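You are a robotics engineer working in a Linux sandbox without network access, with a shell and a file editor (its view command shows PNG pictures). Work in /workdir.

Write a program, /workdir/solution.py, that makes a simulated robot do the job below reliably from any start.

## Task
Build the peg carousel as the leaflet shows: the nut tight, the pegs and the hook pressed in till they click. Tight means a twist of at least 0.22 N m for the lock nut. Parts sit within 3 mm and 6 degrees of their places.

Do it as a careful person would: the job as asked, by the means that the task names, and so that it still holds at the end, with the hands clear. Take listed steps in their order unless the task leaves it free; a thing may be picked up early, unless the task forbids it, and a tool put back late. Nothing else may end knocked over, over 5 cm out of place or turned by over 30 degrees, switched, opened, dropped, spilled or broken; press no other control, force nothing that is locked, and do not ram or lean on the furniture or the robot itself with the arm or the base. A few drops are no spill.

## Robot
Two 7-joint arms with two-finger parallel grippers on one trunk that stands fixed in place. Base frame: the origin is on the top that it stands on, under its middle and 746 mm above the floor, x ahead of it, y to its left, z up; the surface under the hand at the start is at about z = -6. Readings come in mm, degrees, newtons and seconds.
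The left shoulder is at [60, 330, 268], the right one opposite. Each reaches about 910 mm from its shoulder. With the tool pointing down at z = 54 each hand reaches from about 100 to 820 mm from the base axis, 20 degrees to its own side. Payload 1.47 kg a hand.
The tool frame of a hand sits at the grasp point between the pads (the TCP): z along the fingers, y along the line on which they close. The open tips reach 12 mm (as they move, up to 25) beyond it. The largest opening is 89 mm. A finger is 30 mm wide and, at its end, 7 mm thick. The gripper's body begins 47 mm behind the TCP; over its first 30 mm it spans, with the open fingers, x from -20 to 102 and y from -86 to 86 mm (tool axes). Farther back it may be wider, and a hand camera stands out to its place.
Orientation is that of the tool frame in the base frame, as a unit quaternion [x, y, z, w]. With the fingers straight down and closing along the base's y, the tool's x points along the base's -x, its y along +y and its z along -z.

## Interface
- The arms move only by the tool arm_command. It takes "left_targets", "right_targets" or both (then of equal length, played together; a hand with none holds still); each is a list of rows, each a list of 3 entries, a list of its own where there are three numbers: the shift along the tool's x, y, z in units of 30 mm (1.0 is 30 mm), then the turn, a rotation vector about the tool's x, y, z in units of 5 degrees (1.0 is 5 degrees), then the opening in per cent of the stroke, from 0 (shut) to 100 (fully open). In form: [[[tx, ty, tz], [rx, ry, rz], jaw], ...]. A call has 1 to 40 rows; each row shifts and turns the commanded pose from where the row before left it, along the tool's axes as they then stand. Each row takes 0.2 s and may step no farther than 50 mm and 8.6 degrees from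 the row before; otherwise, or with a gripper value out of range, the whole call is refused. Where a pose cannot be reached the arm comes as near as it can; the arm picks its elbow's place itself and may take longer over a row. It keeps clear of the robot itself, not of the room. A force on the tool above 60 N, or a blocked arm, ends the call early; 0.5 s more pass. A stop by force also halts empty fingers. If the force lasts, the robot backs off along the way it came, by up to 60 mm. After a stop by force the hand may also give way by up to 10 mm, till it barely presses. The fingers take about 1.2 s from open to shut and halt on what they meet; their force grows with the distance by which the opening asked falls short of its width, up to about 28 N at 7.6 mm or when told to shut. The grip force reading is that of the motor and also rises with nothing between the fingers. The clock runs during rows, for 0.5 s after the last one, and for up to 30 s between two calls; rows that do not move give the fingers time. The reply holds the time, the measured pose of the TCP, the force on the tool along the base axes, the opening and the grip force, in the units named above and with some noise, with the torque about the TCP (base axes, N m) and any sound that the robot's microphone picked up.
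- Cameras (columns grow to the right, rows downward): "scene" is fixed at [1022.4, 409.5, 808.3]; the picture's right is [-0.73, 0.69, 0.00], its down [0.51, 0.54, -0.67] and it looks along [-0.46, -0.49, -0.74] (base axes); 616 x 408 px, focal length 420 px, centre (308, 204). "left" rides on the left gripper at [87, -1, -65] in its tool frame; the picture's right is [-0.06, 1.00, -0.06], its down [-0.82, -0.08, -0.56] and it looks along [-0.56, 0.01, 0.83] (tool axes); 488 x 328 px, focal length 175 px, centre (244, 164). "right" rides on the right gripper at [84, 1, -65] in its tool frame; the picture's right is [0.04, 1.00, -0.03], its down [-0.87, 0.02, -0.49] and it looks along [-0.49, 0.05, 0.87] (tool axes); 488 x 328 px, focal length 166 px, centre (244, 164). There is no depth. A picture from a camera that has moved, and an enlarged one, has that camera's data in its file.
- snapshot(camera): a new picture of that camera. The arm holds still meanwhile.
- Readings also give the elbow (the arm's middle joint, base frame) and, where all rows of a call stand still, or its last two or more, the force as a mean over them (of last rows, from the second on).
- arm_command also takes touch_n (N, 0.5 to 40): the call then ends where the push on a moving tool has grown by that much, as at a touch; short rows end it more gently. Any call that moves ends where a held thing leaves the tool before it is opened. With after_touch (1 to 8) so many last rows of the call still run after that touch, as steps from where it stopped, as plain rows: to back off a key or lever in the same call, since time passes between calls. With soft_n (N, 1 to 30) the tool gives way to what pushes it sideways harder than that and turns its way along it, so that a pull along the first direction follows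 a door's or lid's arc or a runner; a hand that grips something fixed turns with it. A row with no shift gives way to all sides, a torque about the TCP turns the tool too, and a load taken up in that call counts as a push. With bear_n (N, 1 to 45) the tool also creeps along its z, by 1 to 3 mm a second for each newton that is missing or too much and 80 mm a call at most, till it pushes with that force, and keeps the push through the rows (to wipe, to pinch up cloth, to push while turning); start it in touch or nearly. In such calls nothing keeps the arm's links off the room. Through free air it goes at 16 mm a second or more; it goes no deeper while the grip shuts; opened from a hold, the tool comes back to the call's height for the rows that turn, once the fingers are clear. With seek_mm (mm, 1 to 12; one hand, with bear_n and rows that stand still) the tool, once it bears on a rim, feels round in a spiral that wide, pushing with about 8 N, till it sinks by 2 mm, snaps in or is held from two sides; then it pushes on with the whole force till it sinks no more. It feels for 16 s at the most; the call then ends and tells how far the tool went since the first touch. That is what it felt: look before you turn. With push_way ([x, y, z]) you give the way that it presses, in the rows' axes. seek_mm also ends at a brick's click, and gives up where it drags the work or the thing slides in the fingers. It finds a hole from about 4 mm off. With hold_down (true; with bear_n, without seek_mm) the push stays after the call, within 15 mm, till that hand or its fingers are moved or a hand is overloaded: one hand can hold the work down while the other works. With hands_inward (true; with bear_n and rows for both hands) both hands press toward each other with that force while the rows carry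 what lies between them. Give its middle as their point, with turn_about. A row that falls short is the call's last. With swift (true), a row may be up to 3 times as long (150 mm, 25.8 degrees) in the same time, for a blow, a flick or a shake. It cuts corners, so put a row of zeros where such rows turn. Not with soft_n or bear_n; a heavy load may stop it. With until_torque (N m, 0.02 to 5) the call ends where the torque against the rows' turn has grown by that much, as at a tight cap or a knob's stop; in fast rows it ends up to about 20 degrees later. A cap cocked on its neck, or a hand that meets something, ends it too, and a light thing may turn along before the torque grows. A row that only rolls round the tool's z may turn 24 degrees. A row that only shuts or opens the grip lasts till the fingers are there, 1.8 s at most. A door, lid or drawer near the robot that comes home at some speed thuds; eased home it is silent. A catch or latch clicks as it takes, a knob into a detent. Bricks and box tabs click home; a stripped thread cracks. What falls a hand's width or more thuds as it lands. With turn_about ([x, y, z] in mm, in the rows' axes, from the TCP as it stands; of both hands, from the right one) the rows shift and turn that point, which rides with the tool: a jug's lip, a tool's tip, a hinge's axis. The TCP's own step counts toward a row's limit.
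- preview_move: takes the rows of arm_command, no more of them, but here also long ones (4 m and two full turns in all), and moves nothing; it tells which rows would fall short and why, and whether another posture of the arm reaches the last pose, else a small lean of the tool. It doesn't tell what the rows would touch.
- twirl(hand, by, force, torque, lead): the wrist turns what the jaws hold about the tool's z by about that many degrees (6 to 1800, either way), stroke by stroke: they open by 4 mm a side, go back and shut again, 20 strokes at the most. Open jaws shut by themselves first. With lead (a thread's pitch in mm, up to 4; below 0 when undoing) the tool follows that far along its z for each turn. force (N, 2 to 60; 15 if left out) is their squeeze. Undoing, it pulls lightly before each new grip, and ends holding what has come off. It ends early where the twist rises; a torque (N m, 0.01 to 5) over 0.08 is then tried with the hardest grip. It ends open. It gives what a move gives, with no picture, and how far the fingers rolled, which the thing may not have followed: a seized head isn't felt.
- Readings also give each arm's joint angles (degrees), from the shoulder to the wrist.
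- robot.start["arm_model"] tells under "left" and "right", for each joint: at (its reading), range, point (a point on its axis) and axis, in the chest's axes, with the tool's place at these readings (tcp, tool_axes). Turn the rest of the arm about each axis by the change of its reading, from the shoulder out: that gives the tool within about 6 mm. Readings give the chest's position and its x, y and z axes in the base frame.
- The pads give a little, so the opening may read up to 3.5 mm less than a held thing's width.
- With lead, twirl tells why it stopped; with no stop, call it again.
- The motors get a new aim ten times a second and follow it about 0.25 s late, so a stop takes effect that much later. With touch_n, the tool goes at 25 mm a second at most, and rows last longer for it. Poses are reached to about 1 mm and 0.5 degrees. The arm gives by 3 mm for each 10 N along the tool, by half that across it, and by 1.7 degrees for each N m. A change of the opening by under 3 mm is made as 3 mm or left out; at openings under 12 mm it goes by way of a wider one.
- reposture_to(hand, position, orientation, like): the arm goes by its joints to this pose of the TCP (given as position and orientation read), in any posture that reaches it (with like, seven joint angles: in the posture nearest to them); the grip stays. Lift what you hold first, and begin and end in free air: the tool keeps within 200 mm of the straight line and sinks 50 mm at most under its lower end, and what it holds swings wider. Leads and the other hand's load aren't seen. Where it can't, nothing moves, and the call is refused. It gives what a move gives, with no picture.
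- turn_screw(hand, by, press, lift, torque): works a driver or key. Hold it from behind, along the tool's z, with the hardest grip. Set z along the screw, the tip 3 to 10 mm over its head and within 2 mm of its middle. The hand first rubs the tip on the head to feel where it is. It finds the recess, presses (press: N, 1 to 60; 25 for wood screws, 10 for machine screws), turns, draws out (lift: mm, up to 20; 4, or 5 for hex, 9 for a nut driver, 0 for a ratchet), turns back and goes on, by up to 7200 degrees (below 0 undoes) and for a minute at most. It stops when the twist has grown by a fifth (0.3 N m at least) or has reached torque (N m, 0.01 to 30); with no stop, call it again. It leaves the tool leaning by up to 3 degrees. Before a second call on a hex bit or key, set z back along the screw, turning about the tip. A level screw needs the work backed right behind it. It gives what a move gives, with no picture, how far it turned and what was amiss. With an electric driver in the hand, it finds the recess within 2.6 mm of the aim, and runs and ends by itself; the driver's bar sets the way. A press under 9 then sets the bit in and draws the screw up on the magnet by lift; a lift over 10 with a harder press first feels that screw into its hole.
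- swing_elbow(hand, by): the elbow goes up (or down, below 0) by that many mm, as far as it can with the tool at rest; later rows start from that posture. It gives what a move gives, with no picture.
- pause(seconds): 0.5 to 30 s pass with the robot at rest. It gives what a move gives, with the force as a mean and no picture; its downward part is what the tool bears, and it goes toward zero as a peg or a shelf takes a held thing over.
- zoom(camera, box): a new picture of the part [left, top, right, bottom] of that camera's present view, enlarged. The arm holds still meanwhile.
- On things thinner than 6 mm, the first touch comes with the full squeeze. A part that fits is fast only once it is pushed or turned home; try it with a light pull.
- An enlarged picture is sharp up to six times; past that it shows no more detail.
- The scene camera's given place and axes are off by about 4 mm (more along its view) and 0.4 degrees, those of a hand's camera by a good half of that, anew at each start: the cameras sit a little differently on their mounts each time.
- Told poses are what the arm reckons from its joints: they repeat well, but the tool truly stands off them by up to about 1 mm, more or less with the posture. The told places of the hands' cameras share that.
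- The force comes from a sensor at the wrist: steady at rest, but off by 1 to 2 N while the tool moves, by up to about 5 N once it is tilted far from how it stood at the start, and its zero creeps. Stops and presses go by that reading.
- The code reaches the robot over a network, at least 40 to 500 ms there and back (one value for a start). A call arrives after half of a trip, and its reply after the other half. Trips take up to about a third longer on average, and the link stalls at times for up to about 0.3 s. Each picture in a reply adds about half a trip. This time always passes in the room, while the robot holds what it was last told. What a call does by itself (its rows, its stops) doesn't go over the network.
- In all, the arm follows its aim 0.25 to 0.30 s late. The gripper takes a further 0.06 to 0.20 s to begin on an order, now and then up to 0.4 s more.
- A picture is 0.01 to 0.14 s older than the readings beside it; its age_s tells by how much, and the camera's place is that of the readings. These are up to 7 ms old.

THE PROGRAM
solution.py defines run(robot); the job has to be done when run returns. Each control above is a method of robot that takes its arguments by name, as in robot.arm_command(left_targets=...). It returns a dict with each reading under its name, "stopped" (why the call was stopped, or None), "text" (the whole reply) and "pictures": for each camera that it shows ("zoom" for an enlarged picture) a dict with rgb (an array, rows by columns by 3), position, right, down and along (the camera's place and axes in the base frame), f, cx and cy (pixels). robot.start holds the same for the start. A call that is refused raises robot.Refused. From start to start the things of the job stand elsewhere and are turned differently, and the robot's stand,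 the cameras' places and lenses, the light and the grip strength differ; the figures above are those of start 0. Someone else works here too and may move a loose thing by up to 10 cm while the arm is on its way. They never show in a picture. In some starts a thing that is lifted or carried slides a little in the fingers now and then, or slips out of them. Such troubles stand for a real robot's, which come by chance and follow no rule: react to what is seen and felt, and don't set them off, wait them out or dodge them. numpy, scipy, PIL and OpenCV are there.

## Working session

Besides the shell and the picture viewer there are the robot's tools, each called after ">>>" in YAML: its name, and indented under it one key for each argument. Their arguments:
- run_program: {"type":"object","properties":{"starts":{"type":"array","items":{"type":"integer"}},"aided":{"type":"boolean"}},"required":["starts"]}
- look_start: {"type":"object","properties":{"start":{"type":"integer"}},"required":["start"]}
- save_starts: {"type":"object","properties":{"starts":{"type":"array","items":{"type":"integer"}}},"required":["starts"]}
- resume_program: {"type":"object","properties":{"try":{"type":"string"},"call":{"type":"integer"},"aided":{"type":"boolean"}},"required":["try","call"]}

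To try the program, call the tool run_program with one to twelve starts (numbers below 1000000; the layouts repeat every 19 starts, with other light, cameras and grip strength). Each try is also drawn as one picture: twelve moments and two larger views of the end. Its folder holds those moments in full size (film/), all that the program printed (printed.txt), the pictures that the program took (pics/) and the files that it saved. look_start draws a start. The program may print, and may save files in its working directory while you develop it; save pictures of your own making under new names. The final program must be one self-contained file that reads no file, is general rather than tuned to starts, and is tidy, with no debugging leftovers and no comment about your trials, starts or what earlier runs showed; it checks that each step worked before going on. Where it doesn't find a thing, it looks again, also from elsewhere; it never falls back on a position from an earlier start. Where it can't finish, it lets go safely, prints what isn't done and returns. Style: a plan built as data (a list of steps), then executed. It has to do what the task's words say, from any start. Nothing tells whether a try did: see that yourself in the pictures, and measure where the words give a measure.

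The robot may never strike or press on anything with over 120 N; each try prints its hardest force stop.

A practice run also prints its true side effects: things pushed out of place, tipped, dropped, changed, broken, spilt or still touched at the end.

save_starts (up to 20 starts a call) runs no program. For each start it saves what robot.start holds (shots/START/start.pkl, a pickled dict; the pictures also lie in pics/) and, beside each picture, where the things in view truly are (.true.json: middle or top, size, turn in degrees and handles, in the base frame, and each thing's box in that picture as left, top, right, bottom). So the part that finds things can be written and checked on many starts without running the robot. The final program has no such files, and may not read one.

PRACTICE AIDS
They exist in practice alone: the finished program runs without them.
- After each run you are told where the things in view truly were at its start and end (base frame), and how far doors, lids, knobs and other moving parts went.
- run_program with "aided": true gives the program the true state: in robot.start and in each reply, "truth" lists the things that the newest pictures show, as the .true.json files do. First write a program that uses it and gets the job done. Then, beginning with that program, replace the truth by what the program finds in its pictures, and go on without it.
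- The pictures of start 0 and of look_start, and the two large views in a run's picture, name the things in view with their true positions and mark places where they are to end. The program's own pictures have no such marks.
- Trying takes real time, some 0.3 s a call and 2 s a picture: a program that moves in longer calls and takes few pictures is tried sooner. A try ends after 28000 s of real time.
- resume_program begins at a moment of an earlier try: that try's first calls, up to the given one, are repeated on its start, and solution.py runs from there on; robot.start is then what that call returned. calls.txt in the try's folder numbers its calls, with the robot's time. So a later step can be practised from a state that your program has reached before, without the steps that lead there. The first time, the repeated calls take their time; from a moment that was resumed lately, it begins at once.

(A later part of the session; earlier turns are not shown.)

```bash
cd /workdir; cat src/a_base.py src/b_shapes.py; cat dev/build.py dev/lg.sh; ls dev tmp | head -100
```

```text
"""Builds the peg carousel: arms, lock nut, yellow pegs, red pegs, hook.

Lengths are in mm, angles in degrees; poses are 4x4 matrices in the base frame.
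"""
from collections import namedtuple
from copy import copy
from dataclasses import dataclass
from functools import cached_property, lru_cache, partial
from itertools import combinations, islice, product

import cv2
import numpy as np
from numpy.linalg import inv, norm
from scipy.optimize import least_squares
from scipy.spatial.transform import Rotation


class Trouble(Exception):
    """A step did not work out."""


# ---------------------------------------------------------------- poses

def pose(position=(0, 0, 0), axes=np.eye(3)):
    out = np.eye(4)
    out[:3, :3], out[:3, 3] = axes, position
    return out


def shift(x=0.0, y=0.0, z=0.0):
    return pose((x, y, z))


def twist(v):
    """The pose with shift v[:3] and rotation vector v[3:6]."""
    return pose(v[:3], cv2.Rodrigues(np.radians(np.asarray(v[3:6], float)))[0])


def turn(x=0.0, y=0.0, z=0.0):
    return twist((0, 0, 0, x, y, z))


def untwist(T):
    return np.r_[T[:3, 3], np.degrees(Rotation.from_matrix(T[:3, :3]).as_rotvec())]


def apply(T, points):
    return np.asarray(points, float) @ T[:3, :3].T + T[:3, 3]


def heading(v):
    return np.degrees(np.arctan2(v[1], v[0]))


def wrap(angle, period=360):
    return (angle + period / 2) % period - period / 2


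def arccos(c):
    return np.degrees(np.arccos(np.clip(c, -1, 1)))


def line(a, b, pitch):
    """Poses on the straight way from one pose to another, both included."""
    way = untwist(inv(a) @ b)
    return np.array([a @ twist(way * t) for t in np.linspace(0, 1, int(norm(way * (1, 1, 1, 2, 2, 2)) / pitch) + 2)])


def nearness(gap, wanted):
    """A cost that grows from 0 to 1 as a gap shrinks below what is wanted."""
    return np.maximum(1 - gap / wanted, 0)


def lattice(*axes):
    return np.array(list(product(*axes)), float)


DOWN = turn(y=180)


# ---------------------------------------------------------------- arm kinematics

def read_pose(reply, side):
    return pose(reply[side + "_position"], Rotation.from_quat(reply[side + "_orientation"]).as_matrix())


class Chain:
    """Forward and inverse kinematics of one arm, for many postures at once (radians)."""

    WRIST = 247

    def __init__(self, start, side):
        model, chest = start["arm_model"][side], np.array(start["chest axes"])
        self.zero = np.radians(model["at"])
        self.low, self.high = np.radians(model["range"]).T
        self.points = np.array(model["point"]) @ chest + start["chest position"]
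        self.axes = np.array(model["axis"]) @ chest
        self.axes /= norm(self.axes, axis=1)[:, None]
        self.cross = [np.cross(np.eye(3), axis) for axis in self.axes]
        self.tool = read_pose(start, side)

    def forward(self, Q):
        """Tool poses, and each joint's point and axis."""
        T = np.tile(np.eye(4), (len(Q), 1, 1))
        R, t = T[:, :3, :3], T[:, :3, 3]
        points, axes = np.zeros((2, len(Q), 7, 3))
        for j, K in enumerate(self.cross):
            points[:, j], axes[:, j] = R @ self.points[j] + t, R @ self.axes[j]
            a = (Q[:, j] - self.zero[j])[:, None, None]
            R = R @ (np.eye(3) + np.sin(a) * K + (1 - np.cos(a)) * (K @ K))
            t = points[:, j] - R @ self.points[j]
        T[:, :3, :3], T[:, :3, 3] = R, t
        return T @ self.tool, points, axes

    def solve(self, goals):
        """Elbow-up postures for tool poses, and which of them are well within reach."""
        goals = np.reshape(goals, (-1, 4, 4))
        if len(goals) == 0:
            return np.zeros((0, 7)), np.zeros(0, bool)
        wrist = goals[:, :3, 3] - self.WRIST * goals[:, :3, 2] - self.points[0]
        Q = np.tile(np.radians([0, 10, 0, 80, 0, 70, 0]), (len(goals), 1))
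        Q[:, 0] = np.arctan2(wrist[:, 1], wrist[:, 0]) * self.axes[0, 2]
        rest = self.forward(Q)[0][:, :3, :3].transpose(0, 2, 1) @ goals[:, :3, :3]
        Q[:, 6] = np.arctan2(rest[:, 1, 0] - rest[:, 0, 1], rest[:, 0, 0] + rest[:, 1, 1])
        Q[:, 6] *= np.sign(self.axes[6] @ self.tool[:3, 2])
        for i in range(30):
            T, points, axes = self.forward(Q)
            spin = Rotation.from_matrix(goals[:, :3, :3] @ T[:, :3, :3].transpose(0, 2, 1)).as_rotvec()
            error = np.c_[(goals[:, :3, 3] - T[:, :3, 3]) / 300, spin]
            J = np.concatenate([np.cross(axes, T[:, None, :3, 3] - points) / 300, axes], 2)
            ease = -Q * np.array([0, 0, 0.3, 0, 0.05, 0, 0]) * (i < 22)
            left = error - np.einsum("njk,nj->nk", J, ease)
            step = ease + (J @ np.linalg.solve(J.transpose(0, 2, 1) @ J + 2e-3 * np.eye(6), left[..., None]))[..., 0]
            Q += step / np.maximum(1, np.abs(step).max(1) / 0.3)[:, None]
            Q[:, 6] = wrap(Q[:, 6], 2 * np.pi)
            Q[:, :6] = np.clip(Q[:, :6], self.low[:6] + np.radians([8, 8, 8, 25, 8, 8]), self.high[:6] - np.radians(8))
        return Q, (norm(error, axis=1) < 0.003) & (np.abs(Q[:, 6]) < self.high[6] - np.radians(15))


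# ---------------------------------------------------------------- shapes

class Shape:
    """A union of boxes and cylinders; each has a pose, half sizes and the corners it is drawn with."""

    def __init__(self, poses, halves, rounds, corners):
        self.poses, self.halves, self.rounds, self.corners = poses, halves, rounds, corners

    def __getitem__(self, which):
        return Shape(self.poses[which], self.halves[which], self.rounds[which], self.corners[which])

    @cached_property
    def bounds(self):
        return self.corners.min(1), self.corners.max(1)

    def at(self, T):
        return Shape(T @ self.poses, self.halves, self.rounds, apply(T, self.corners))

    def local(self, points):
        return (np.reshape(points, (1, -1, 3)) - self.poses[:, None, :3, 3]) @ self.poses[:, :3, :3]

    def distances(self, points):
        """Signed distance of each point from each piece."""
        p = np.abs(self.local(points))
        d = p - self.halves[:, None]
        r = self.rounds
        d[r, :, 0] = np.hypot(p[r, :, 0], p[r, :, 1]) - self.halves[r, None, 0]
        d[r, :, 1] = -1e3
        x, y, z = d.transpose(2, 0, 1)
        outside = np.maximum(x, 0) ** 2 + np.maximum(y, 0) ** 2 + np.maximum(z, 0) ** 2
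        return np.sqrt(outside) + np.minimum(np.maximum(np.maximum(x, y), z), 0)

    def distance(self, points, within=40.0):
        """Signed distance of each point from the whole, capped at `within`."""
        flat = np.reshape(points, (-1, 3))
        out = np.empty(len(flat))
        for k in range(0, len(flat), 1500):
            some = flat[k:k + 1500]
            near = ((self.bounds[0] < some.max(0) + within) & (self.bounds[1] > some.min(0) - within)).all(1)
            out[k:k + 1500] = self[near].distances(some).min(0, initial=within)
        return out.reshape(np.shape(points)[:-1])

    def clearance(self, poses, points, within=20.0):
        """For each pose, how near the points come to the shape when they are set there."""
        poses = np.reshape(poses, (-1, 4, 4))
        return self.distance(points @ poses[:, :3, :3].transpose(0, 2, 1) + poses[:, None, :3, 3], within).min(1)

    def hides(self, points, eye):
        """Which points cannot be seen from the eye."""
        start = self.local(eye)
        way = self.local(points) - start + 1e-9
        a, b = (-self.halves[:, None] - start) / way, (self.halves[:, None] - start) / way
        enter, leave = np.minimum(a, b).max(2), np.maximum(a, b).min(2)
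        return ((enter < leave) & (enter > 0) & (enter < 1 - 6 / norm(points - eye, axis=1))).any(0)

    def skin(self, pitch):
        """Points spread over the surface."""
        out = []
        for T, half, is_round in zip(self.poses, self.halves, self.rounds):
            steps = [np.linspace(-1, 1, int(np.ceil(2 * h / pitch)) + 1) for h in half]
            p = lattice(*steps)
            p = p[np.abs(p).max(1) == 1]
            if is_round:
                p[:, :2] *= (np.abs(p[:, :2]).max(1) / (norm(p[:, :2], axis=1) + 1e-9))[:, None]
            out.append(apply(T, p * half))
        out = np.concatenate(out)
        return out[np.unique(np.round(out / (0.4 * pitch)), axis=0, return_index=True)[1]]


def union(*shapes):
    return Shape(*(np.concatenate([getattr(s, name) for s in shapes])
                   for name in ("poses", "halves", "rounds", "corners")))


def box(x, y, z, taper=(1, 1), is_round=False):
    """A piece over the ranges given (one number: plus and minus it); taper scales its first z face."""
    span = np.array([(-v, v) if np.isscalar(v) else v for v in (x, y, z)], float)
    middle, half = span.mean(1), (span[:, 1] - span[:, 0]) / 2
    angle = np.radians(np.arange(7.5, 360, 15))
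    rim = np.c_[np.cos(angle), np.sin(angle)]
    rim = rim if is_round else np.sign(rim)
    corners = np.r_[np.c_[rim * taper, -np.ones(len(rim))], np.c_[rim, np.ones(len(rim))]] * half + middle
    return Shape(pose(middle)[None], np.abs(half)[None], np.array([is_round]), corners[None])


def disc(radius, z, taper=1.0):
    return box(radius, radius, z, (taper, taper), True)


def ring(inner, outer, z, count):
    chord = np.tan(np.pi / count)
    piece = box((-z[1], -z[0]), outer * chord, (inner, outer), (1, inner / outer)).at(turn(y=90))
    return union(*(piece.at(turn(z=360 * k / count)) for k in range(count)))


def wire(radius, path):
    """A round wire along (x, z) points."""
    path = np.array(path, float)
    return union(*(disc(radius, (-0.5, norm(b - a) + 0.5)).at(shift(a[0], 0, a[1]) @ turn(y=heading((b - a)[::-1])))
                   for a, b in zip(path, path[1:])))


def both_sides(shape):
    return union(shape, shape.at(turn(z=180)))


NOTHING = box(0, 0, 0)[:0]

# The jig, in the board's frame: origin on the hub's top, x toward the peg rack, y toward the robot.
MAT_TOP, TABLE_TOP, STUD_TOP = -60.0, -72.0, 32.5
SOCKET_RADIUS, SOCKET_HALF = 24.0, 5.3
GROUND = union(box(900, 900, (-200, TABLE_TOP)), box((-320, 330), 135, (-200, MAT_TOP)))
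JIG = union(
    ring(89, 95, (MAT_TOP, 0), 20), disc(40, (MAT_TOP, -8)), disc(36, (-8, 0)),
    disc(8, (0, 7.5)), disc(4, (0, 20)), disc(3, (0, STUD_TOP)),
    box((-308, -284), 120, (MAT_TOP, -42)), box((-208, -198), 120, (MAT_TOP, -42)),
    box((174, 322), (-54, 124), (-8, 0)), box((174, 180), (-54, 124), (MAT_TOP, 0)),
    box((316, 322), (-54, 124), (MAT_TOP, 0)), disc(3, (MAT_TOP, -48)).at(shift(272, -112)))

# The gripper, in the tool's frame.
STROKE = 88.8
PALM = union(box((-21, 28), 51, (-100, -47)), box(37, 51, (-155, -100)), box((-56, -32), 17, (-120, -82)),
             box((74, 112), 18, (-100, -64)), box((28, 84), 18, (-124, -90)), box(40, (-40, 52), (-190, -155)),
             disc(50, (-300, -190)))
PALM_POINTS = np.r_[PALM[:5].skin(18), PALM[5:].skin(40)]


def tip(width):
    """How far the fingertips reach beyond the TCP at this opening."""
    return np.sqrt(54.7 ** 2 - (35 - (88.9 - width) / 2) ** 2) - 30


def fingers(width):
    finger = union(box(16, (0, 6.5), (-40, 0)), box(9, (6.5, 13.5), (-40, -9)), box(14, (0, 18), (-60, -39)),
                   box(8, (18, 30), (-62, -46)), box(8, (30, 52 - 0.12 * width), (-72, -57)))
    return both_sides(finger.at(shift(0, width / 2, tip(width))))


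@lru_cache(None)
def hand_points(width):
    """Points on the fingers and on the rest of the gripper."""
    ends = both_sides(box(16, (0, 6.5), (-4, 0)).at(shift(0, width / 2, tip(width))))
    return np.r_[fingers(width).skin(9), ends.skin(4)], PALM_POINTS


@lru_cache(None)
def hand_outposts(width):
    """A few of the gripper's points, for a quick first test."""
    finger = [(x, y, 0) for x in (-16, -5, 5, 16) for y in (0, 6.5)] + [(0, 45, -60)]
    finger += [(side * x, y, z) for side in (-1, 1) for x, y, z in ((9, 13.5, -9), (16, 3, -40), (14, 18, -42),
                                                                    (14, 9, -54), (14, 9, -60))]
    finger = np.array(finger) + (0, width / 2, tip(width))
    return np.r_[finger, finger * (1, -1, 1), [(-21, 0, -47), (28, 0, -47), (-56, 0, -82), (112, 0, -64)]]
"""build.py [final] [stop=N] [resume=RUN:STEP] [extra=FILE]"""
import sys,glob,re,pickle,base64
A=dict(a.split('=') if '=' in a else (a,1) for a in sys.argv[1:])
s=''.join(open(f).read() for f in sorted(glob.glob('/workdir/src/*.py')))
def records(f):
    with open(f,'rb') as h:
        while True:
            try: yield pickle.load(h)
            except EOFError: return
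if 'final' in A: s=re.sub(r'\n *note\(.*','',s)
else:
    res=None
    if 'resume' in A:
        r,k=A['resume'].split(':'); rec=[x for x in records(glob.glob('/workdir/runs/%s/states.bin'%r)[0]) if x[0]==int(k)][-1]
        res=base64.b64encode(pickle.dumps(rec)); print('resume',r,'call',rec[1])
    s+='\nSTOP=%s\nRESUME=%r\n'%(A.get('stop',999),res)+open('/workdir/dev/tail.py').read()
    if 'extra' in A: s+=open(A['extra']).read()
compile(s,'solution.py','exec'); open('/workdir/solution.py','w').write(s); print(len(s.splitlines()),'lines')
#!/bin/bash
# lg.sh RUN STEP [maxlevel]
lv=${3:-3}; awk -v s="$2" '/==== STEP/{on=($5==s)} on' /workdir/runs/$1/log.txt | grep -vE "^.{10} {$((2*lv+1)),}" | sed "s/arm_co //; s/{'touch_n': \([0-9]*\)}/t\1/; s/stopped in row//; s/(.* hand): the force on the tool changed by as much as was asked.*/TOUCH/; s/  */ /g" | cut -c1-${4:-170}
dev:
base0.py
base1.py
build.py
cal0.py
cal1.py
collect.py
lg.sh
lib.py
meas.py
tail.py

tmp:
a.png
a12.png
a13.png
a14.png
b.png
c1.py
c10.py
c2.py
c3.py
c4.py
c5.py
c6.py
c7.py
c8.py
c9.py
cal.pkl
cal0.npy
d1.py
dist.py
fail11h.bin
fail11y.bin
fail17y.bin
fail1r.bin
fail1y.bin
fail3r.bin
fail6r.bin
fail7a.bin
found.pkl
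g1.py
hub1.py
k.py
m0.png
m1.png
m2.png
mm.py
mont.py
o1
p1.py
show1.py
sv.py
```

```bash
cd /workdir; cat src/c_photo.py src/e_find.py; cat dev/lib.py dev/tail.py
```

```text
# ---------------------------------------------------------------- pictures

def camera_pose(picture):
    axes = np.c_[picture["right"], picture["down"], picture["along"]]
    return pose(picture["position"], Rotation.from_matrix(axes).as_matrix())


class Photo:
    """A picture with its camera, its palette and the known things that may stand in the view."""

    def __init__(self, rgb, f, centre, T, white=(255, 255, 255), wood=0.0, screens=NOTHING):
        self.rgb, self.f, self.centre, self.T = rgb, f, np.asarray(centre) - 0.5, T
        self.white, self.wood, self.screens = np.float32(white), wood, screens
        self.size = np.array(rgb.shape[1::-1])
        self.scores = {}

    def behind(self, shape):
        """The same photo, with one more thing that may stand in its view."""
        twin = copy(self)
        twin.screens = union(self.screens, shape)
        return twin

    def project(self, points):
        d = (np.asarray(points) - self.T[:3, 3]) @ self.T[:3, :3]
        return d[..., :2] / np.maximum(d[..., 2:], 5) * self.f + self.centre

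    def scale(self, points):
        """Pixels per mm at these points."""
        return self.f / np.maximum((points - self.T[:3, 3]) @ self.T[:3, 2], 5)

    def sees(self, points):
        pixels = self.project(points)
        seen = ((pixels > 2) & (pixels < self.size - 3)).all(1)
        if seen.any():
            drawn = self.project(self.screens.corners)
            near = ((drawn.min(1) < pixels[seen].max(0)) & (drawn.max(1) > pixels[seen].min(0))).all(1)
            seen &= ~self.screens[near].hides(points, self.T[:3, 3])
        return seen

    def paint(self, image, shape, value, grow=0):
        """Fills the shape's silhouette in an image of the picture's size."""
        for corners in np.int32(np.clip(self.project(shape.corners), -2e4, 2e4) * 8):
            hull = cv2.convexHull(corners)
            cv2.fillConvexPoly(image, hull, value, shift=3)
            if grow:
                cv2.polylines(image, [hull], True, value, 2 * grow, shift=3)
        return image

    def layers(self, colour):
        """Per pixel, how surely it has the colour (0 to 1), and a plain measure of it to place edges by."""
        if colour not in self.scores:
            low, span = {"blue": (0.17, 0.4), "red": (0.15, 0.4), "white": (-1.0, 1.0),
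                         "yellow": (max(0.08, 1.25 * self.wood), 0.35)}[colour]
            rgb = cv2.GaussianBlur(self.rgb / self.white, (0, 0), 0.7)
            sure = np.clip((tint(np.log(rgb + 0.05), colour) - low) / span, 0, 1)
            self.scores[colour] = np.float32(np.dstack([sure, tint(rgb, colour)]))
        return self.scores[colour]

    def score(self, colour):
        return self.layers(colour)[..., 0].copy()


def tint(rgb, colour):
    r, g, b = np.moveaxis(rgb, -1, 0)
    if colour == "blue":
        return b - r
    if colour == "red":
        return r - g - 0.8 * np.maximum(g - b, 0)
    return g - b - np.abs(r - g) if colour == "yellow" else g - 1.5 * np.abs(r - b)


def sample(image, pixels):
    pixels = np.float32(pixels)
    return cv2.remap(image, pixels[..., 0], pixels[..., 1], cv2.INTER_LINEAR)


def find_edges(layers, pixels, normals, reach):
    """Along each outward normal, the offset and depth of the best fall in colour within reach."""
    span = int(np.ceil(reach)) + 6
    steps = np.arange(-span, span + 1.0)
    sure, plain = np.moveaxis(sample(layers, pixels[:, None] + steps[:, None] * normals[:, None]), -1, 0)
    fall = sure[:, 3:-6] - sure[:, 8:-1]
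    best = (fall * (1 - 0.5 * (steps[4:-5] / span) ** 2)).argmax(1)
    window = best[:, None] + np.arange(8)
    slope = np.take_along_axis(plain[:, :-1] - plain[:, 1:], window, 1)
    slope = np.maximum(slope - 0.35 * slope.max(1, keepdims=True), 1e-6)
    return (slope * (steps[window] + 0.5)).sum(1) / slope.sum(1), fall[np.arange(len(best)), best]


def fit_edges(outline, images, T, photos, slack, reaches):
    """Moves a pose till its outline lies on the edges in the photos.

    slack is the expected error along and about the thing's own axes. Returns the pose and, for
    each point of the outline in view, how well it met an edge.
    """
    first = T
    for reach in reaches:
        rows, errors, depths = [], [], []
        for k, (photo, image) in enumerate(zip(photos, images)):
            points, normals = outline(T, photo)
            if len(points) < 8:
                continue
            pixels, scale = photo.project(points), photo.scale(points)
            offset, depth = find_edges(image, pixels, normals, reach * scale.mean())
            way = np.c_[normals, -((pixels - photo.centre) * normals).sum(1) / photo.f] @ photo.T[:3, :3].T @ T[:3, :3]
            spin = np.radians(np.cross(apply(inv(T), points), way))
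            rows.append(np.c_[way, spin, np.outer(1 / scale, np.arange(len(photos)) == k)])
            errors.append(offset / scale)
            depths.append(depth)
        if not rows:
            return T, np.zeros(1)
        A, b, firm = np.concatenate(rows), np.concatenate(errors), np.clip(np.concatenate(depths) * 4 - 0.4, 0, 1)
        stiff = 1 / np.r_[slack, np.ones(len(photos))] ** 2
        pull = stiff * np.r_[untwist(inv(T) @ first), np.zeros(len(photos))]
        step = np.zeros(len(stiff))
        for width in (reach, reach / 2, reach / 4):
            weight = 0.3 * firm / (1 + ((b - A @ step) / width) ** 2) ** 2
            step = np.linalg.solve((A.T * weight) @ A + np.diag(stiff), (A.T * weight) @ b + pull)
        T = T @ twist(step)
    return T, firm / (1 + ((b - A @ step) / 1.1) ** 4)


def silhouette(shape, pitch, T, photo):
    """Points in view on the outline of a shape at a pose, and their outward normals in the picture."""
    shape = shape.at(T)
    hulls = [corners[cv2.convexHull(np.float32(pixels), returnPoints=False)[:, 0]]
             for corners, pixels in zip(shape.corners, photo.project(shape.corners))]
    starts, ends = np.concatenate(hulls), np.concatenate([np.roll(hull, -1, 0) for hull in hulls])
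    run = np.r_[0, np.cumsum(norm(ends - starts, axis=1))]
    part, edge = np.modf(np.interp(np.arange(pitch / 2, run[-1], pitch), run, np.arange(len(run))))
    starts, ends = starts[edge.astype(int)], ends[edge.astype(int)]
    points, along = starts + part[:, None] * (ends - starts), photo.project(ends) - photo.project(starts)
    normals = np.c_[along[:, 1], -along[:, 0]] / (norm(along, axis=1)[:, None] + 1e-9)
    filled = photo.paint(np.zeros(photo.rgb.shape[:2], np.uint8), shape, 255)
    keep = sample(filled, [photo.project(points) + 2.5 * normals])[0] < 60
    keep[keep] = photo.sees(points[keep])
    return points[keep], normals[keep]


def socket_outline(T, photo):
    """The rims of the hub's six sockets, with normals that point into them."""
    sides = [T @ turn(z=60 * k) @ shift(SOCKET_RADIUS) @ turn(z=90 * j) for k in range(6) for j in range(4)]
    rim = np.c_[np.ones(6), np.linspace(-0.7, 0.7, 6), np.zeros(6)] * SOCKET_HALF
    points, ahead = (np.concatenate([apply(S, rim + (0, dy, 0)) for S in sides]) for dy in (0, 0.1))
    along, seen = photo.project(ahead) - photo.project(points), photo.sees(points)
    return points[seen], (np.c_[along[:, 1], -along[:, 0]] / norm(along, axis=1)[:, None])[seen]


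def spot_hub(photo, middle, half, pitch, yaws):
    """The best match of the hub's top on the level patch round a point: its quality and pose."""
    steps = np.arange(-half, half, pitch)
    grid = np.stack(np.broadcast_arrays(steps[:, None], steps, 0), -1) + middle
    flat = sample(np.float32(photo.rgb.min(2)), photo.project(grid))
    n = int(52 / pitch)
    x, y = np.mgrid[-n:n + 1, -n:n + 1] * pitch
    found = []
    for yaw in yaws:
        radius, angle = np.hypot(x, y), np.radians(wrap(heading((x, y)) - yaw, 60))
        socket = np.maximum(np.abs(radius * np.cos(angle) - SOCKET_RADIUS), np.abs(radius * np.sin(angle)))
        model = cv2.GaussianBlur(np.float32((radius < 36) & (socket > SOCKET_HALF)), (0, 0), 1)
        match = cv2.matchTemplate(flat, model, cv2.TM_CCOEFF_NORMED)
        match[cv2.matchTemplate(flat, model, cv2.TM_CCOEFF) < 20 * model.var() * model.size] = 0
        i, j = np.unravel_index(match.argmax(), match.shape)
        found.append((match[i, j], pose(grid[i + n, j + n]) @ turn(z=yaw)))
    return max(found, key=lambda item: item[0])


def measure_hub(photo, near):
    """The hub's pose from one close picture, the colour of its top and the quality of the fit."""
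    T = spot_hub(photo, near, 85, 0.8, np.arange(60, 120, 4))[1]
    lands = [apply(T @ turn(z=30 + 60 * k), [(r, 0, 0) for r in (20, 24, 28, 31)]) for k in range(6)]
    white = np.median(sample(photo.rgb, photo.project(lands)), (0, 1))
    bright = np.float32(np.clip((photo.rgb.mean(2) / white.mean() - 0.45) / 0.5, 0, 1))
    T, met = fit_edges(socket_outline, [np.dstack([bright, bright])], T, [photo], (30, 30, 30, 1, 1, 10), (3, 3, 2, 1, 0.7, 0.5))
    return T, white, met.mean()


# ---------------------------------------------------------------- finding things

LEAFLET_LEAN = turn(x=-28)
LEAFLET = union(box(214, (-4, 12), (0, 300)).at(LEAFLET_LEAN), box(200, (60, 150), (0, 100)))


def locate(part, photos, slack=(8, 8, 8, 20, 20, 20), reaches=(7, 5, 4, 3, 2, 1.5), pivot=None, shape=None):
    """A part's pose refined in the photos, and how well each point of its outline was met.

    slack holds along and about the axes of pivot, or else of the part at its middle.
    """
    kind = part.kind
    pivot = part.T @ pose(kind.middle) if pivot is None else pivot
    inner = inv(pivot) @ part.T
    drawn = (shape or kind.shape).at(inner)

    def outline(T, photo):
        points, normals = silhouette(drawn, 1.7, T, photo)
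        if kind is NUT:
            face = 13 * (apply(inv(T @ inner), photo.T[:3, 3])[2] > 0)
            rim, outward = silhouette(disc(4.3, (face, face + 0.01)), 0.7, T @ inner, photo)
            return np.r_[points, rim], np.r_[normals, -outward]
        return points, normals

    T, met = fit_edges(outline, [photo.layers(kind.colour) for photo in photos], pivot, photos, slack, reaches)
    return T @ inner, met


def shown(photos, colour, points):
    """How much of the colour the photos show at those of the points that they see."""
    values = np.concatenate([sample(photo.score(colour), [photo.project(points)])[0, photo.sees(points)]
                             for photo in photos])
    return values.mean() if len(values) else 0.0


def learn_palette(board, photos):
    """A camera's white, by the grey mat, and how yellow the wooden table looks to it."""
    def colours(points):
        return np.concatenate([sample(photo.rgb, [photo.project(points)])[0, photo.sees(points)] for photo in photos])

    grey = np.median(colours(apply(board, lattice(range(-300, 301, 10), range(-120, 121, 20), [MAT_TOP]))), 0)
    white = np.float32(photos[0].white[1] * grey / grey[1] * (1.045, 1, 0.95))
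    table = colours(apply(board, lattice(range(-380, 381, 10), (-175, -155), [TABLE_TOP])))
    return white, np.percentile(tint(np.log(table / white + 0.05), "yellow"), 70)


def find_leaflet(board, photos):
    """The leaflet's stand: a white sheet that rises from the table behind the board."""
    across = np.linspace(-200, 200, 12)
    inside = [(x, 0, 10) for x in across] + [(x, 0, z) for x in (-200, 200) for z in (30, 60, 90, 120)]
    outside = [(x, -10, -6) for x in across] + [(x, 0, z) for x in (-225, 225) for z in (10, 20, 30, 40)]
    places = np.array([board @ shift(x, y, TABLE_TOP) for x in range(-160, 161, 8) for y in range(136, 250, 4)])
    places = np.concatenate([places @ turn(z=yaw) for yaw in range(-16, 17, 2)])
    score = 0
    for probes, sign in ((inside, 1), (outside, -1)):
        points = apply(LEAFLET_LEAN, probes) @ places[:, :3, :3].transpose(0, 2, 1) + places[:, None, :3, 3]
        score += sign * sum(sample(photo.score("white"), photo.project(points)).mean(1) for photo in photos)
    outline = partial(silhouette, box(210, (0, 3), (0, 297)).at(LEAFLET_LEAN), 8)
    return LEAFLET.at(fit_edges(outline, [photo.layers("white") for photo in photos], places[score.argmax()], photos,
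                                (5, 5, 0.01, 0.01, 0.01, 2), (9, 9, 6, 3))[0])


def find_cloth(board, photos):
    """Boxes round wide yellow things on the table."""
    grid = np.stack(np.broadcast_arrays(np.arange(-620, 520, 6)[:, None], np.arange(-190, 320, 6), -45), -1)
    votes = np.sort([sample(photo.score("yellow"), photo.project(apply(board, grid))) for photo in photos], 0)[-2]
    count, labels = cv2.connectedComponents(cv2.morphologyEx(np.uint8(votes > 0.7), cv2.MORPH_OPEN, np.ones((7, 7))))
    spans = [np.c_[grid[labels == k].min(0), grid[labels == k].max(0)] for k in range(1, count)]
    return [box(x, y, (TABLE_TOP, -25)).at(board) for x, y, _ in spans]


def find_racked(board, photos, known):
    """The parts that sit in their racks and are not yet known."""
    found = []
    for kind in KINDS:
        for home in kind.homes:
            part = Part(kind, board @ home, racked=True)
            if any(norm(other.middle - part.middle) < 10 for other in known + found):
                continue
            if shown(photos, kind.colour, part.skin[kind.skin[:, 2] > 4]) > 0.35:
                part.T, met = locate(part, photos, (1, 1, 0.1, 0.01, 0.01, 1), (3, 2, 1.5), part.T, kind.top)
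                if met.mean() > 0.7 and len(met) > 40 and norm(untwist(inv(board @ home) @ part.T)) < 3.5:
                    found.append(part)
    return found


@lru_cache(None)
def templates(kind, pitch):
    """For each stance and heading: the turn, and voxel offsets from the anchor inside and beside the part."""
    cloud = np.random.default_rng(0).uniform(kind.skin.min(0) - 14, kind.skin.max(0) + 14, (8000, 3))
    inside = cloud[kind.shape.distance(cloud) < -1.2][:40]
    out = []
    for stance in kind.stances:
        around, skin = apply(stance, cloud[:1500]), apply(stance, kind.skin)
        gap = norm(around[:, None, :2] - skin[::3, :2], axis=2).min(1)
        beside = cloud[np.argsort(np.abs(gap - 10) + 0.2 * np.abs(around[:, 2] - skin[:, 2].mean()))[:20]]
        for yaw in range(0, 360, 60 if kind is NUT else 10):
            T = turn(z=yaw) @ stance
            out.append((T, np.round(apply(T, np.r_[inside, beside] - kind.anchor) / pitch).astype(int)))
    return tuple(np.array(column) for column in zip(*out))


def search(kind, board, area, photos, known, solids):
    """Finds parts of a kind in an area of the board, until none is missing or nothing more fits.

    The photos vote for voxels by colour; the part's templates that match the votes best are fitted.
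    """
    pitch, pad = 3.0, 32
    low, high = np.array([*area, (TABLE_TOP + 2, 30)]).T
    counts = ((high - low) / pitch).astype(int)
    voxels = np.float32(apply(board, np.indices(counts).reshape(3, -1).T * pitch + low))
    pixels = [np.float32(photo.project(voxels)).reshape(counts[0], -1, 2) for photo in photos]
    images = [cv2.GaussianBlur(photo.score(kind.colour), (0, 0), 1.5) for photo in photos]
    explained = [part.bulk for part in known if part.kind.colour == kind.colour]
    if kind is NUT:
        explained += [disc(37, (-10, 0)).at(board), solids[solids.corners[..., 2].max(1) > board[2, 3] + 25]]
    found, failures, untried = [], 0, np.ones(len(voxels), bool)
    turns, offsets = templates(kind, pitch)
    weights = np.float32(np.r_[np.full(40, 1 / 40), np.full(20, -1 / 20)])
    while failures < 4 and sum(part.kind is kind for part in known + found) < kind.count:
        for (photo, image), shape in product(zip(photos, images), explained):
            photo.paint(image, shape, 0, 3)
        votes = (sum(sample(image, where) for image, where in zip(images, pixels)) / len(photos)).reshape(counts)
        relief = (votes - cv2.blur(votes, (31, 31))).ravel()
        seeds = np.flatnonzero((relief > 0.1) & untried)[::2]
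        seeds = seeds[np.argsort(-relief[seeds])[:4000]]
        seeds = seeds[solids.distance(voxels[seeds]) > 1][:1200] if len(seeds) else seeds
        if len(seeds) == 0:
            break
        padded = np.pad(votes, pad)
        strides = np.array(padded.strides) // padded.itemsize
        flat = (np.array(np.unravel_index(seeds, counts)).T + pad) @ strides
        scores = np.array([padded.ravel()[flat[:, None] + offset @ strides] @ weights for offset in offsets])
        spot = voxels[seeds[scores.max(0).argmax()]]
        scores *= norm(voxels[seeds] - spot, axis=1) < 50
        best = scores.max(1)
        of_each_stance = [row[best[row].argmax()] for row in np.arange(len(best)).reshape(len(kind.stances), -1)]
        fits = []
        for k in {*np.argsort(-best)[:4], *of_each_stance}:
            if best[k] > max(0.7 * best.max(), 0.1):
                T = pose(voxels[seeds[scores[k].argmax()]], board[:3, :3]) @ turns[k] @ inv(pose(kind.anchor))
                fits.append(locate(Part(kind, T), photos))
                if kind in (YELLOW, RED):
                    fits.append(locate(Part(kind, T @ shift(z=-42) @ turn(y=180)), photos))
        fits = [fit for fit in fits if solids.distance(apply(fit[0], kind.skin)).min() > -4]
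        T, met = max(fits, key=lambda fit: (fit[1] - 0.6).sum(), default=(None, np.zeros(1)))
        note(2, 'try', kind.name, best.max(), apply(inv(board), spot), len(fits), met.mean(), len(met))
        if met.mean() > 0.65 and len(met) > 60:
            found.append(Part(kind, locate(Part(kind, T), photos, reaches=(4, 3, 2, 1.5, 1))[0]))
            explained = [found[-1].bulk]
        else:
            failures += 1
            untried &= norm(voxels - spot, axis=1) > 25
    return found
import glob,pickle,sys,time,os
for _f in sorted(glob.glob('/workdir/src/*.py')): exec(compile(open(_f).read(),_f,'exec'))
from PIL import Image
VERBOSE=0
def note(level,*a):
    if level<=VERBOSE: print(*[np.round(x,2) if isinstance(x,(float,np.floating,np.ndarray)) else x for x in a])
np.set_printoptions(suppress=True,linewidth=170,precision=2)
DATA={int(f.split('start')[1].split('/')[0]):f for f in sorted(glob.glob('/workdir/runs/01[234]_*/data.pkl'))}
def save(ims,f,cols,scale=1):
    w=max(i.shape[1] for i in ims);h=max(i.shape[0] for i in ims)
    M=np.zeros((h*((len(ims)+cols-1)//cols),w*cols,3),np.uint8)
    for i,m in enumerate(ims): M[h*(i//cols):h*(i//cols)+m.shape[0],w*(i%cols):w*(i%cols)+m.shape[1]]=m
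    if scale!=1: M=cv2.resize(M,None,fx=scale,fy=scale,interpolation=cv2.INTER_AREA if scale<1 else cv2.INTER_CUBIC)
    Image.fromarray(M).save('/workdir/tmp/'+f)
def draw(im,ph,shape,col=(0,255,0),k=1):
    for c in ph.project(shape.corners): cv2.polylines(im,[np.int32(cv2.convexHull(np.float32((c+.5)*k-.5))*8)],True,col,1,cv2.LINE_AA,3)
    return im
def stitch(tiles,fix=np.eye(4),base=np.zeros(3),**kw):
    p=tiles[0]; t=[q['rgb'] for q in tiles]
    rgb=np.vstack([np.hstack(t[:2]),np.hstack(t[2:])]) if len(t)==4 else t[0]
    return Photo(rgb,p['f'],(p['cx'],p['cy']),pose(base)@camera_pose(p)@fix,**kw)
def load(st):
    d=pickle.load(open(DATA[st],'rb')); x,W=pickle.load(open('/workdir/tmp/cal.pkl','rb'))[st]
    B=pose(x[:3])@turn(z=x[3]); P={'left':[],'right':[],'cal':[]}
    for o in d['out']:
        if o[0] in('survey','cal'):
            h=int(o[1]=='right'); scr=union(JIG.at(B),union(PALM[:3],fingers(STROKE)).at(o[2]))
            P[o[1] if o[0]=='survey' else 'cal'].append(stitch(o[3],twist(x[4+6*h:10+6*h]),x[16+3*h:19+3*h],white=W[h],screens=scr))
        if o[0]=='scene': P['scene']=stitch(o[3])
    for h in('left','right'):
        def seen(pts):
            pts=apply(B,pts); return np.concatenate([sample(ph.rgb,[ph.project(pts)])[0][ph.sees(pts)] for ph in P[h]])
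        m=np.median(seen([(x,y,MAT_TOP) for x in range(-300,301,10) for y in range(-120,121,20)]),0)
        for q in P[h]: q.white=np.float32(q.white[1]*m/m[1]*[1.045,1,0.95])
        w=np.percentile(tint(np.log(seen([(x,y,TABLE_TOP) for x in range(-380,381,10) for y in (-175,-155)])/q.white+.05),'yellow'),70)
        for q in P[h]: q.wood=w
    return B,P,d
def ortho(ph,T,x0,x1,y0,y1,s,grid=0,img=None):
    X,Y=np.meshgrid(np.arange(x0,x1,1/s),np.arange(y1,y0,-1/s))
    im=sample(ph.rgb if img is None else img,ph.project(apply(T,np.stack([X,Y,0*X],-1)))); ov=im.copy()
    if grid:
        for v in range(int(np.ceil(x0/grid))*grid,int(x1),grid): u=int(round((v-x0)*s)); cv2.line(ov,(u,0),(u,len(X)),(0,255,0),1); cv2.putText(im,str(v),(u+1,12),0,.35,(255,0,255),1)
        for v in range(int(np.ceil(y0/grid))*grid,int(y1),grid): u=int(round((y1-v)*s)); cv2.line(ov,(0,u),(X.shape[1],u),(0,255,0),1); cv2.putText(im,str(v),(1,u-2),0,.35,(255,0,255),1)
    return cv2.addWeighted(im,.75,ov,.25,0)
def closeup(ph,kind,T,size=110,px=380,score=False):
    c=apply(T,kind.middle); k=px/size/ph.scale(c); u=ph.project(c); M=np.array([[k,0,px/2-k*u[0]],[0,k,px/2-k*u[1]]])
    im=cv2.warpAffine(np.uint8(np.dstack([ph.score(kind.colour)*255]*3)) if score else ph.rgb,M,(px,px),flags=cv2.INTER_CUBIC)
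    pts,n=silhouette(kind.shape,1.7,T,ph)
    if len(pts):
        off,dep=find_edges(ph.layers(kind.colour),ph.project(pts),n,1.5*ph.scale(c))
        for p,o,e in zip(ph.project(pts)*k+M[:,2],off/ph.scale(c),dep): cv2.circle(im,np.int32(p*8),6,(0,255,0) if e>.25 and abs(o)<1.2 else (255,0,255),-1,cv2.LINE_AA,3)
    return im
_t=open('/workdir/dev/tail.py').read(); import io,zlib; _G=globals()
exec(_t[_t.index('class _P'):_t.index('def note')])
def note(level,*a,**k):
    if level<=VERBOSE: print(*[np.round(x,2) if isinstance(x,(float,np.floating,np.ndarray)) else x for x in a])
def records(f):
    with open(f,'rb') as h:
        while True:
            try: yield pickle.load(h)
            except EOFError: return
def state(run,step):
    rec=[x for x in records('/workdir/runs/%s/states.bin'%run) if x[0]==step][-1]
    link=Link.__new__(Link); c,link.readings=_loads(rec[2],link); link.clicks=0; return c
def kept(run,n): return _loads(next(islice(records('/workdir/runs/%s/keeps.bin'%run),n,None))[1])
def put(c,h,T):
    Q,ok=h.chain.solve(T); assert ok[0]
    c.link.readings.update({h.side+'_position':T[:3,3],h.side+'_orientation':Rotation.from_matrix(T[:3,:3]).as_quat(),h.side+'_joint angles':np.degrees(Q[0])})


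# ---- development harness
import pickle, io, time, base64, zlib, traceback, builtins
_G=globals(); _S=dict(calls=0,t0=time.time(),cell=None,keeps=[],truth={},n=0)
_log=open('log.txt','w')
def _fmt(x):
    if isinstance(x,(float,np.floating)): return '%.2f'%x
    if isinstance(x,np.ndarray): return '['+' '.join('%.2f'%v if abs(v)<10 else '%.1f'%v for v in x.ravel())+']'
    return str(x)
class _P(pickle.Pickler):
    def persistent_id(s,o):
        if isinstance(o,Kind): return ('kind',KINDS.index(o))
        if isinstance(o,type) and _G.get(o.__name__) is o and o.__name__ not in ('Rotation','partial','product','islice'): return ('class',o.__name__)
        if isinstance(o,Link): return ('link',0)
        if isinstance(o,np.ndarray) and o.dtype==np.uint8 and o.ndim==3:
            if not s.pictures: return ('zeros',o.shape)
            return ('jpg',cv2.imencode('.jpg',o,[cv2.IMWRITE_JPEG_QUALITY,97,cv2.IMWRITE_JPEG_SAMPLING_FACTOR,cv2.IMWRITE_JPEG_SAMPLING_FACTOR_444])[1].tobytes())
        if isinstance(o,dict) and o and set(o)<={'blue','red','white','yellow'}: return ('empty',0)
class _U(pickle.Unpickler):
    def persistent_load(s,p):
        k,v=p
        return KINDS[v] if k=='kind' else _G[v] if k=='class' else s.link if k=='link' else np.zeros(v,np.uint8) if k=='zeros' else {} if k=='empty' else cv2.imdecode(np.frombuffer(v,np.uint8),1)
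def _dumps(o,pictures=True):
    b=io.BytesIO(); p=_P(b); p.pictures=pictures; p.dump(o); return zlib.compress(b.getvalue(),1)
def _loads(b,link=None):
    u=_U(io.BytesIO(zlib.decompress(b))); u.link=link; return u.load()
def note(level,*a,keep=None,truth=None):
    if keep is not None:
        with open('keeps.bin','ab') as f: pickle.dump((a[0],_dumps(keep)),f)
        a+=('#%d'%_S['n'],); _S['n']+=1
    if truth is not None and _S['truth'] and truth.kind in (ARM,YELLOW,RED):
        c=apply(truth.T,(50,0,-3.5) if truth.kind is ARM else (0,0,-21))
        a+=('truth',min((np.array(t['centre'])-c for t in _S['truth']),key=norm))
    text=' '.join(map(_fmt,a))
    _log.write('%4d %4d %s%s\n'%(time.time()-_S['t0'],_S['calls'],'  '*level,text)); _log.flush()
    if level==0: builtins.print(text[:150])
def print(*a): note(0,*a)
_call=Link.call
def _logged(self,name,**k):
    _S['calls']+=1
    r=_call(self,name,**k)
    if r.get('truth') and name=='zoom': _S['truth']=r['truth']
    if name!='zoom':
        h=k.get('hand') or ('left' if 'left_targets' in k else 'right')
        note(3,name[:6],h[0],len(k.get(h+'_targets',[])),{a:b for a,b in k.items() if a in('touch_n','bear_n','seek_mm','until_torque')} or '',np.array(r[h+'_position']),'F',np.array(r[h+'_contact_force']),'Tz',r[h+'_torque'][2],'w',r[h+'_gripper_width'],'J',np.int32(r[h+'_joint angles']).tolist() if name[0]=='r' else '',(r['stopped'] or '')[:110],{a:b for a,b in r.items() if not a.startswith(('left','right','chest','stopped')) and a not in('text','pictures','truth','time')} or '')
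    return r
Link.call=_logged
_attempt=attempt
def attempt(cell,step):
    i=PLAN.index(step)
    if i<_S.get('first',0): return True
    with open('states.bin','ab') as f: pickle.dump((i,_S['calls'],_dumps((cell,{k:v for k,v in cell.link.readings.items() if k!='pictures'}),False)),f)
    if i>=STOP: return True
    note(1,'==== STEP',i,step.name,'t',cell.link.readings['time'])
    return _attempt(cell,step)
_run=run; _Cell=Cell
def run(robot):
    if RESUME:
        _S['first'],_S['calls'],b=pickle.loads(base64.b64decode(RESUME))
        cell=_loads(b,Link(robot))[0]
        Cell.__init__=lambda self,robot: self.__dict__.update(cell.__dict__)
    try: _run(robot)
    except Exception: note(1,traceback.format_exc()); builtins.print(traceback.format_exc()[-700:])
    builtins.print('end',int(time.time()-_S['t0']),'s',_S['calls'],'calls')
```

```bash
cd /workdir; ls runs | tail -14; python dev/build.py stop=13 resume=015_start1:10
```

```text
013_start2
013_start3
013_start4
013_start5
013_start6
013_start7
013_start9
014_start0
015_start0
015_start1
015_start11
015_start14
015_start17
015_start6
resume 015_start1 call 228
1834 lines
```

>>> resume_program:
  try: "015_start1"
  call: 228
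  aided: true

```text
start 1: the program ran to its end; ended at 674 s after 194 calls; force stops 0; side effects: none; picture: runs/016_start1/film.png
truly, at the start (base frame, mm): carousel arm middle [586.0, -306.0, 19.0], turned 86.0 degrees; carousel arm middle [686.0, -115.0, 1.0], turned 109.0 degrees; carousel arm middle [544.0, -245.0, 17.0], turned 81.0 degrees; carousel arm middle [503.0, -238.0, 17.0], turned 81.0 degrees; carousel arm middle [555.0, -136.0, 7.0], turned 17.0 degrees; carousel arm middle [420.0, -225.0, 17.0], turned 81.0 degrees; hanging peg middle [628.0, 193.0, 41.0], turned 174.0 degrees; hanging peg middle [553.0, 303.0, 41.0], turned 66.0 degrees; hanging peg middle [492.0, 216.0, 41.0], turned -50.0 degrees; hanging peg middle [669.0, 217.0, 10.0], turned 2.0 degrees; hanging peg middle [768.0, 278.0, -2.0], turned -178.0 degrees; hanging peg middle [499.0, 168.0, 10.0], turned 177.0 degrees; hanging peg middle [465.0, 314.0, 5.0], turned -167.0 degrees; hanging peg middle [538.0, 208.0, 41.0], turned 22.0 degrees; hanging peg middle [695.0, 273.0, 10.0], turned 83.0 degrees; hanging peg middle [598.0, 296.0, 41.0], turned -159.0 degrees
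truly, at the end (base frame, mm): carousel arm middle [495.0, -21.0, 59.0], turned -161.0 degrees; carousel arm middle [550.0, -70.0, 59.0], turned -100.0 degrees; carousel arm middle [580.0, 72.0, 59.0], turned 78.0 degrees; carousel arm middle [510.0, 50.0, 59.0], turned 138.0 degrees; carousel arm middle [618.0, -48.0, 59.0], turned -42.0 degrees; carousel arm middle [634.0, 22.0, 59.0], turned 18.0 degrees; hanging peg middle [629.0, 193.0, 41.0], turned 174.0 degrees; hanging peg middle [553.0, 303.0, 41.0], turned 66.0 degrees; hanging peg middle [492.0, 215.0, 41.0], turned -50.0 degrees; hanging peg middle [670.0, 217.0, 10.0], turned 2.0 degrees; hanging peg middle [550.0, -67.0, 51.0], turned -81.0 degrees; hanging peg middle [616.0, -47.0, 51.0], turned 148.0 degrees; hanging peg middle [465.0, 314.0, 5.0], turned -166.0 degrees; hanging peg middle [538.0, 208.0, 41.0], turned 22.0 degrees; hanging peg middle [695.0, 273.0, 10.0], turned 83.0 degrees; hanging peg middle [598.0, 296.0, 41.0], turned -159.0 degrees
set in yellow peg 1: the right arm has no free way
set in yellow peg 1: the yellow peg has to be taken anew
end 1185 s 422 calls
```

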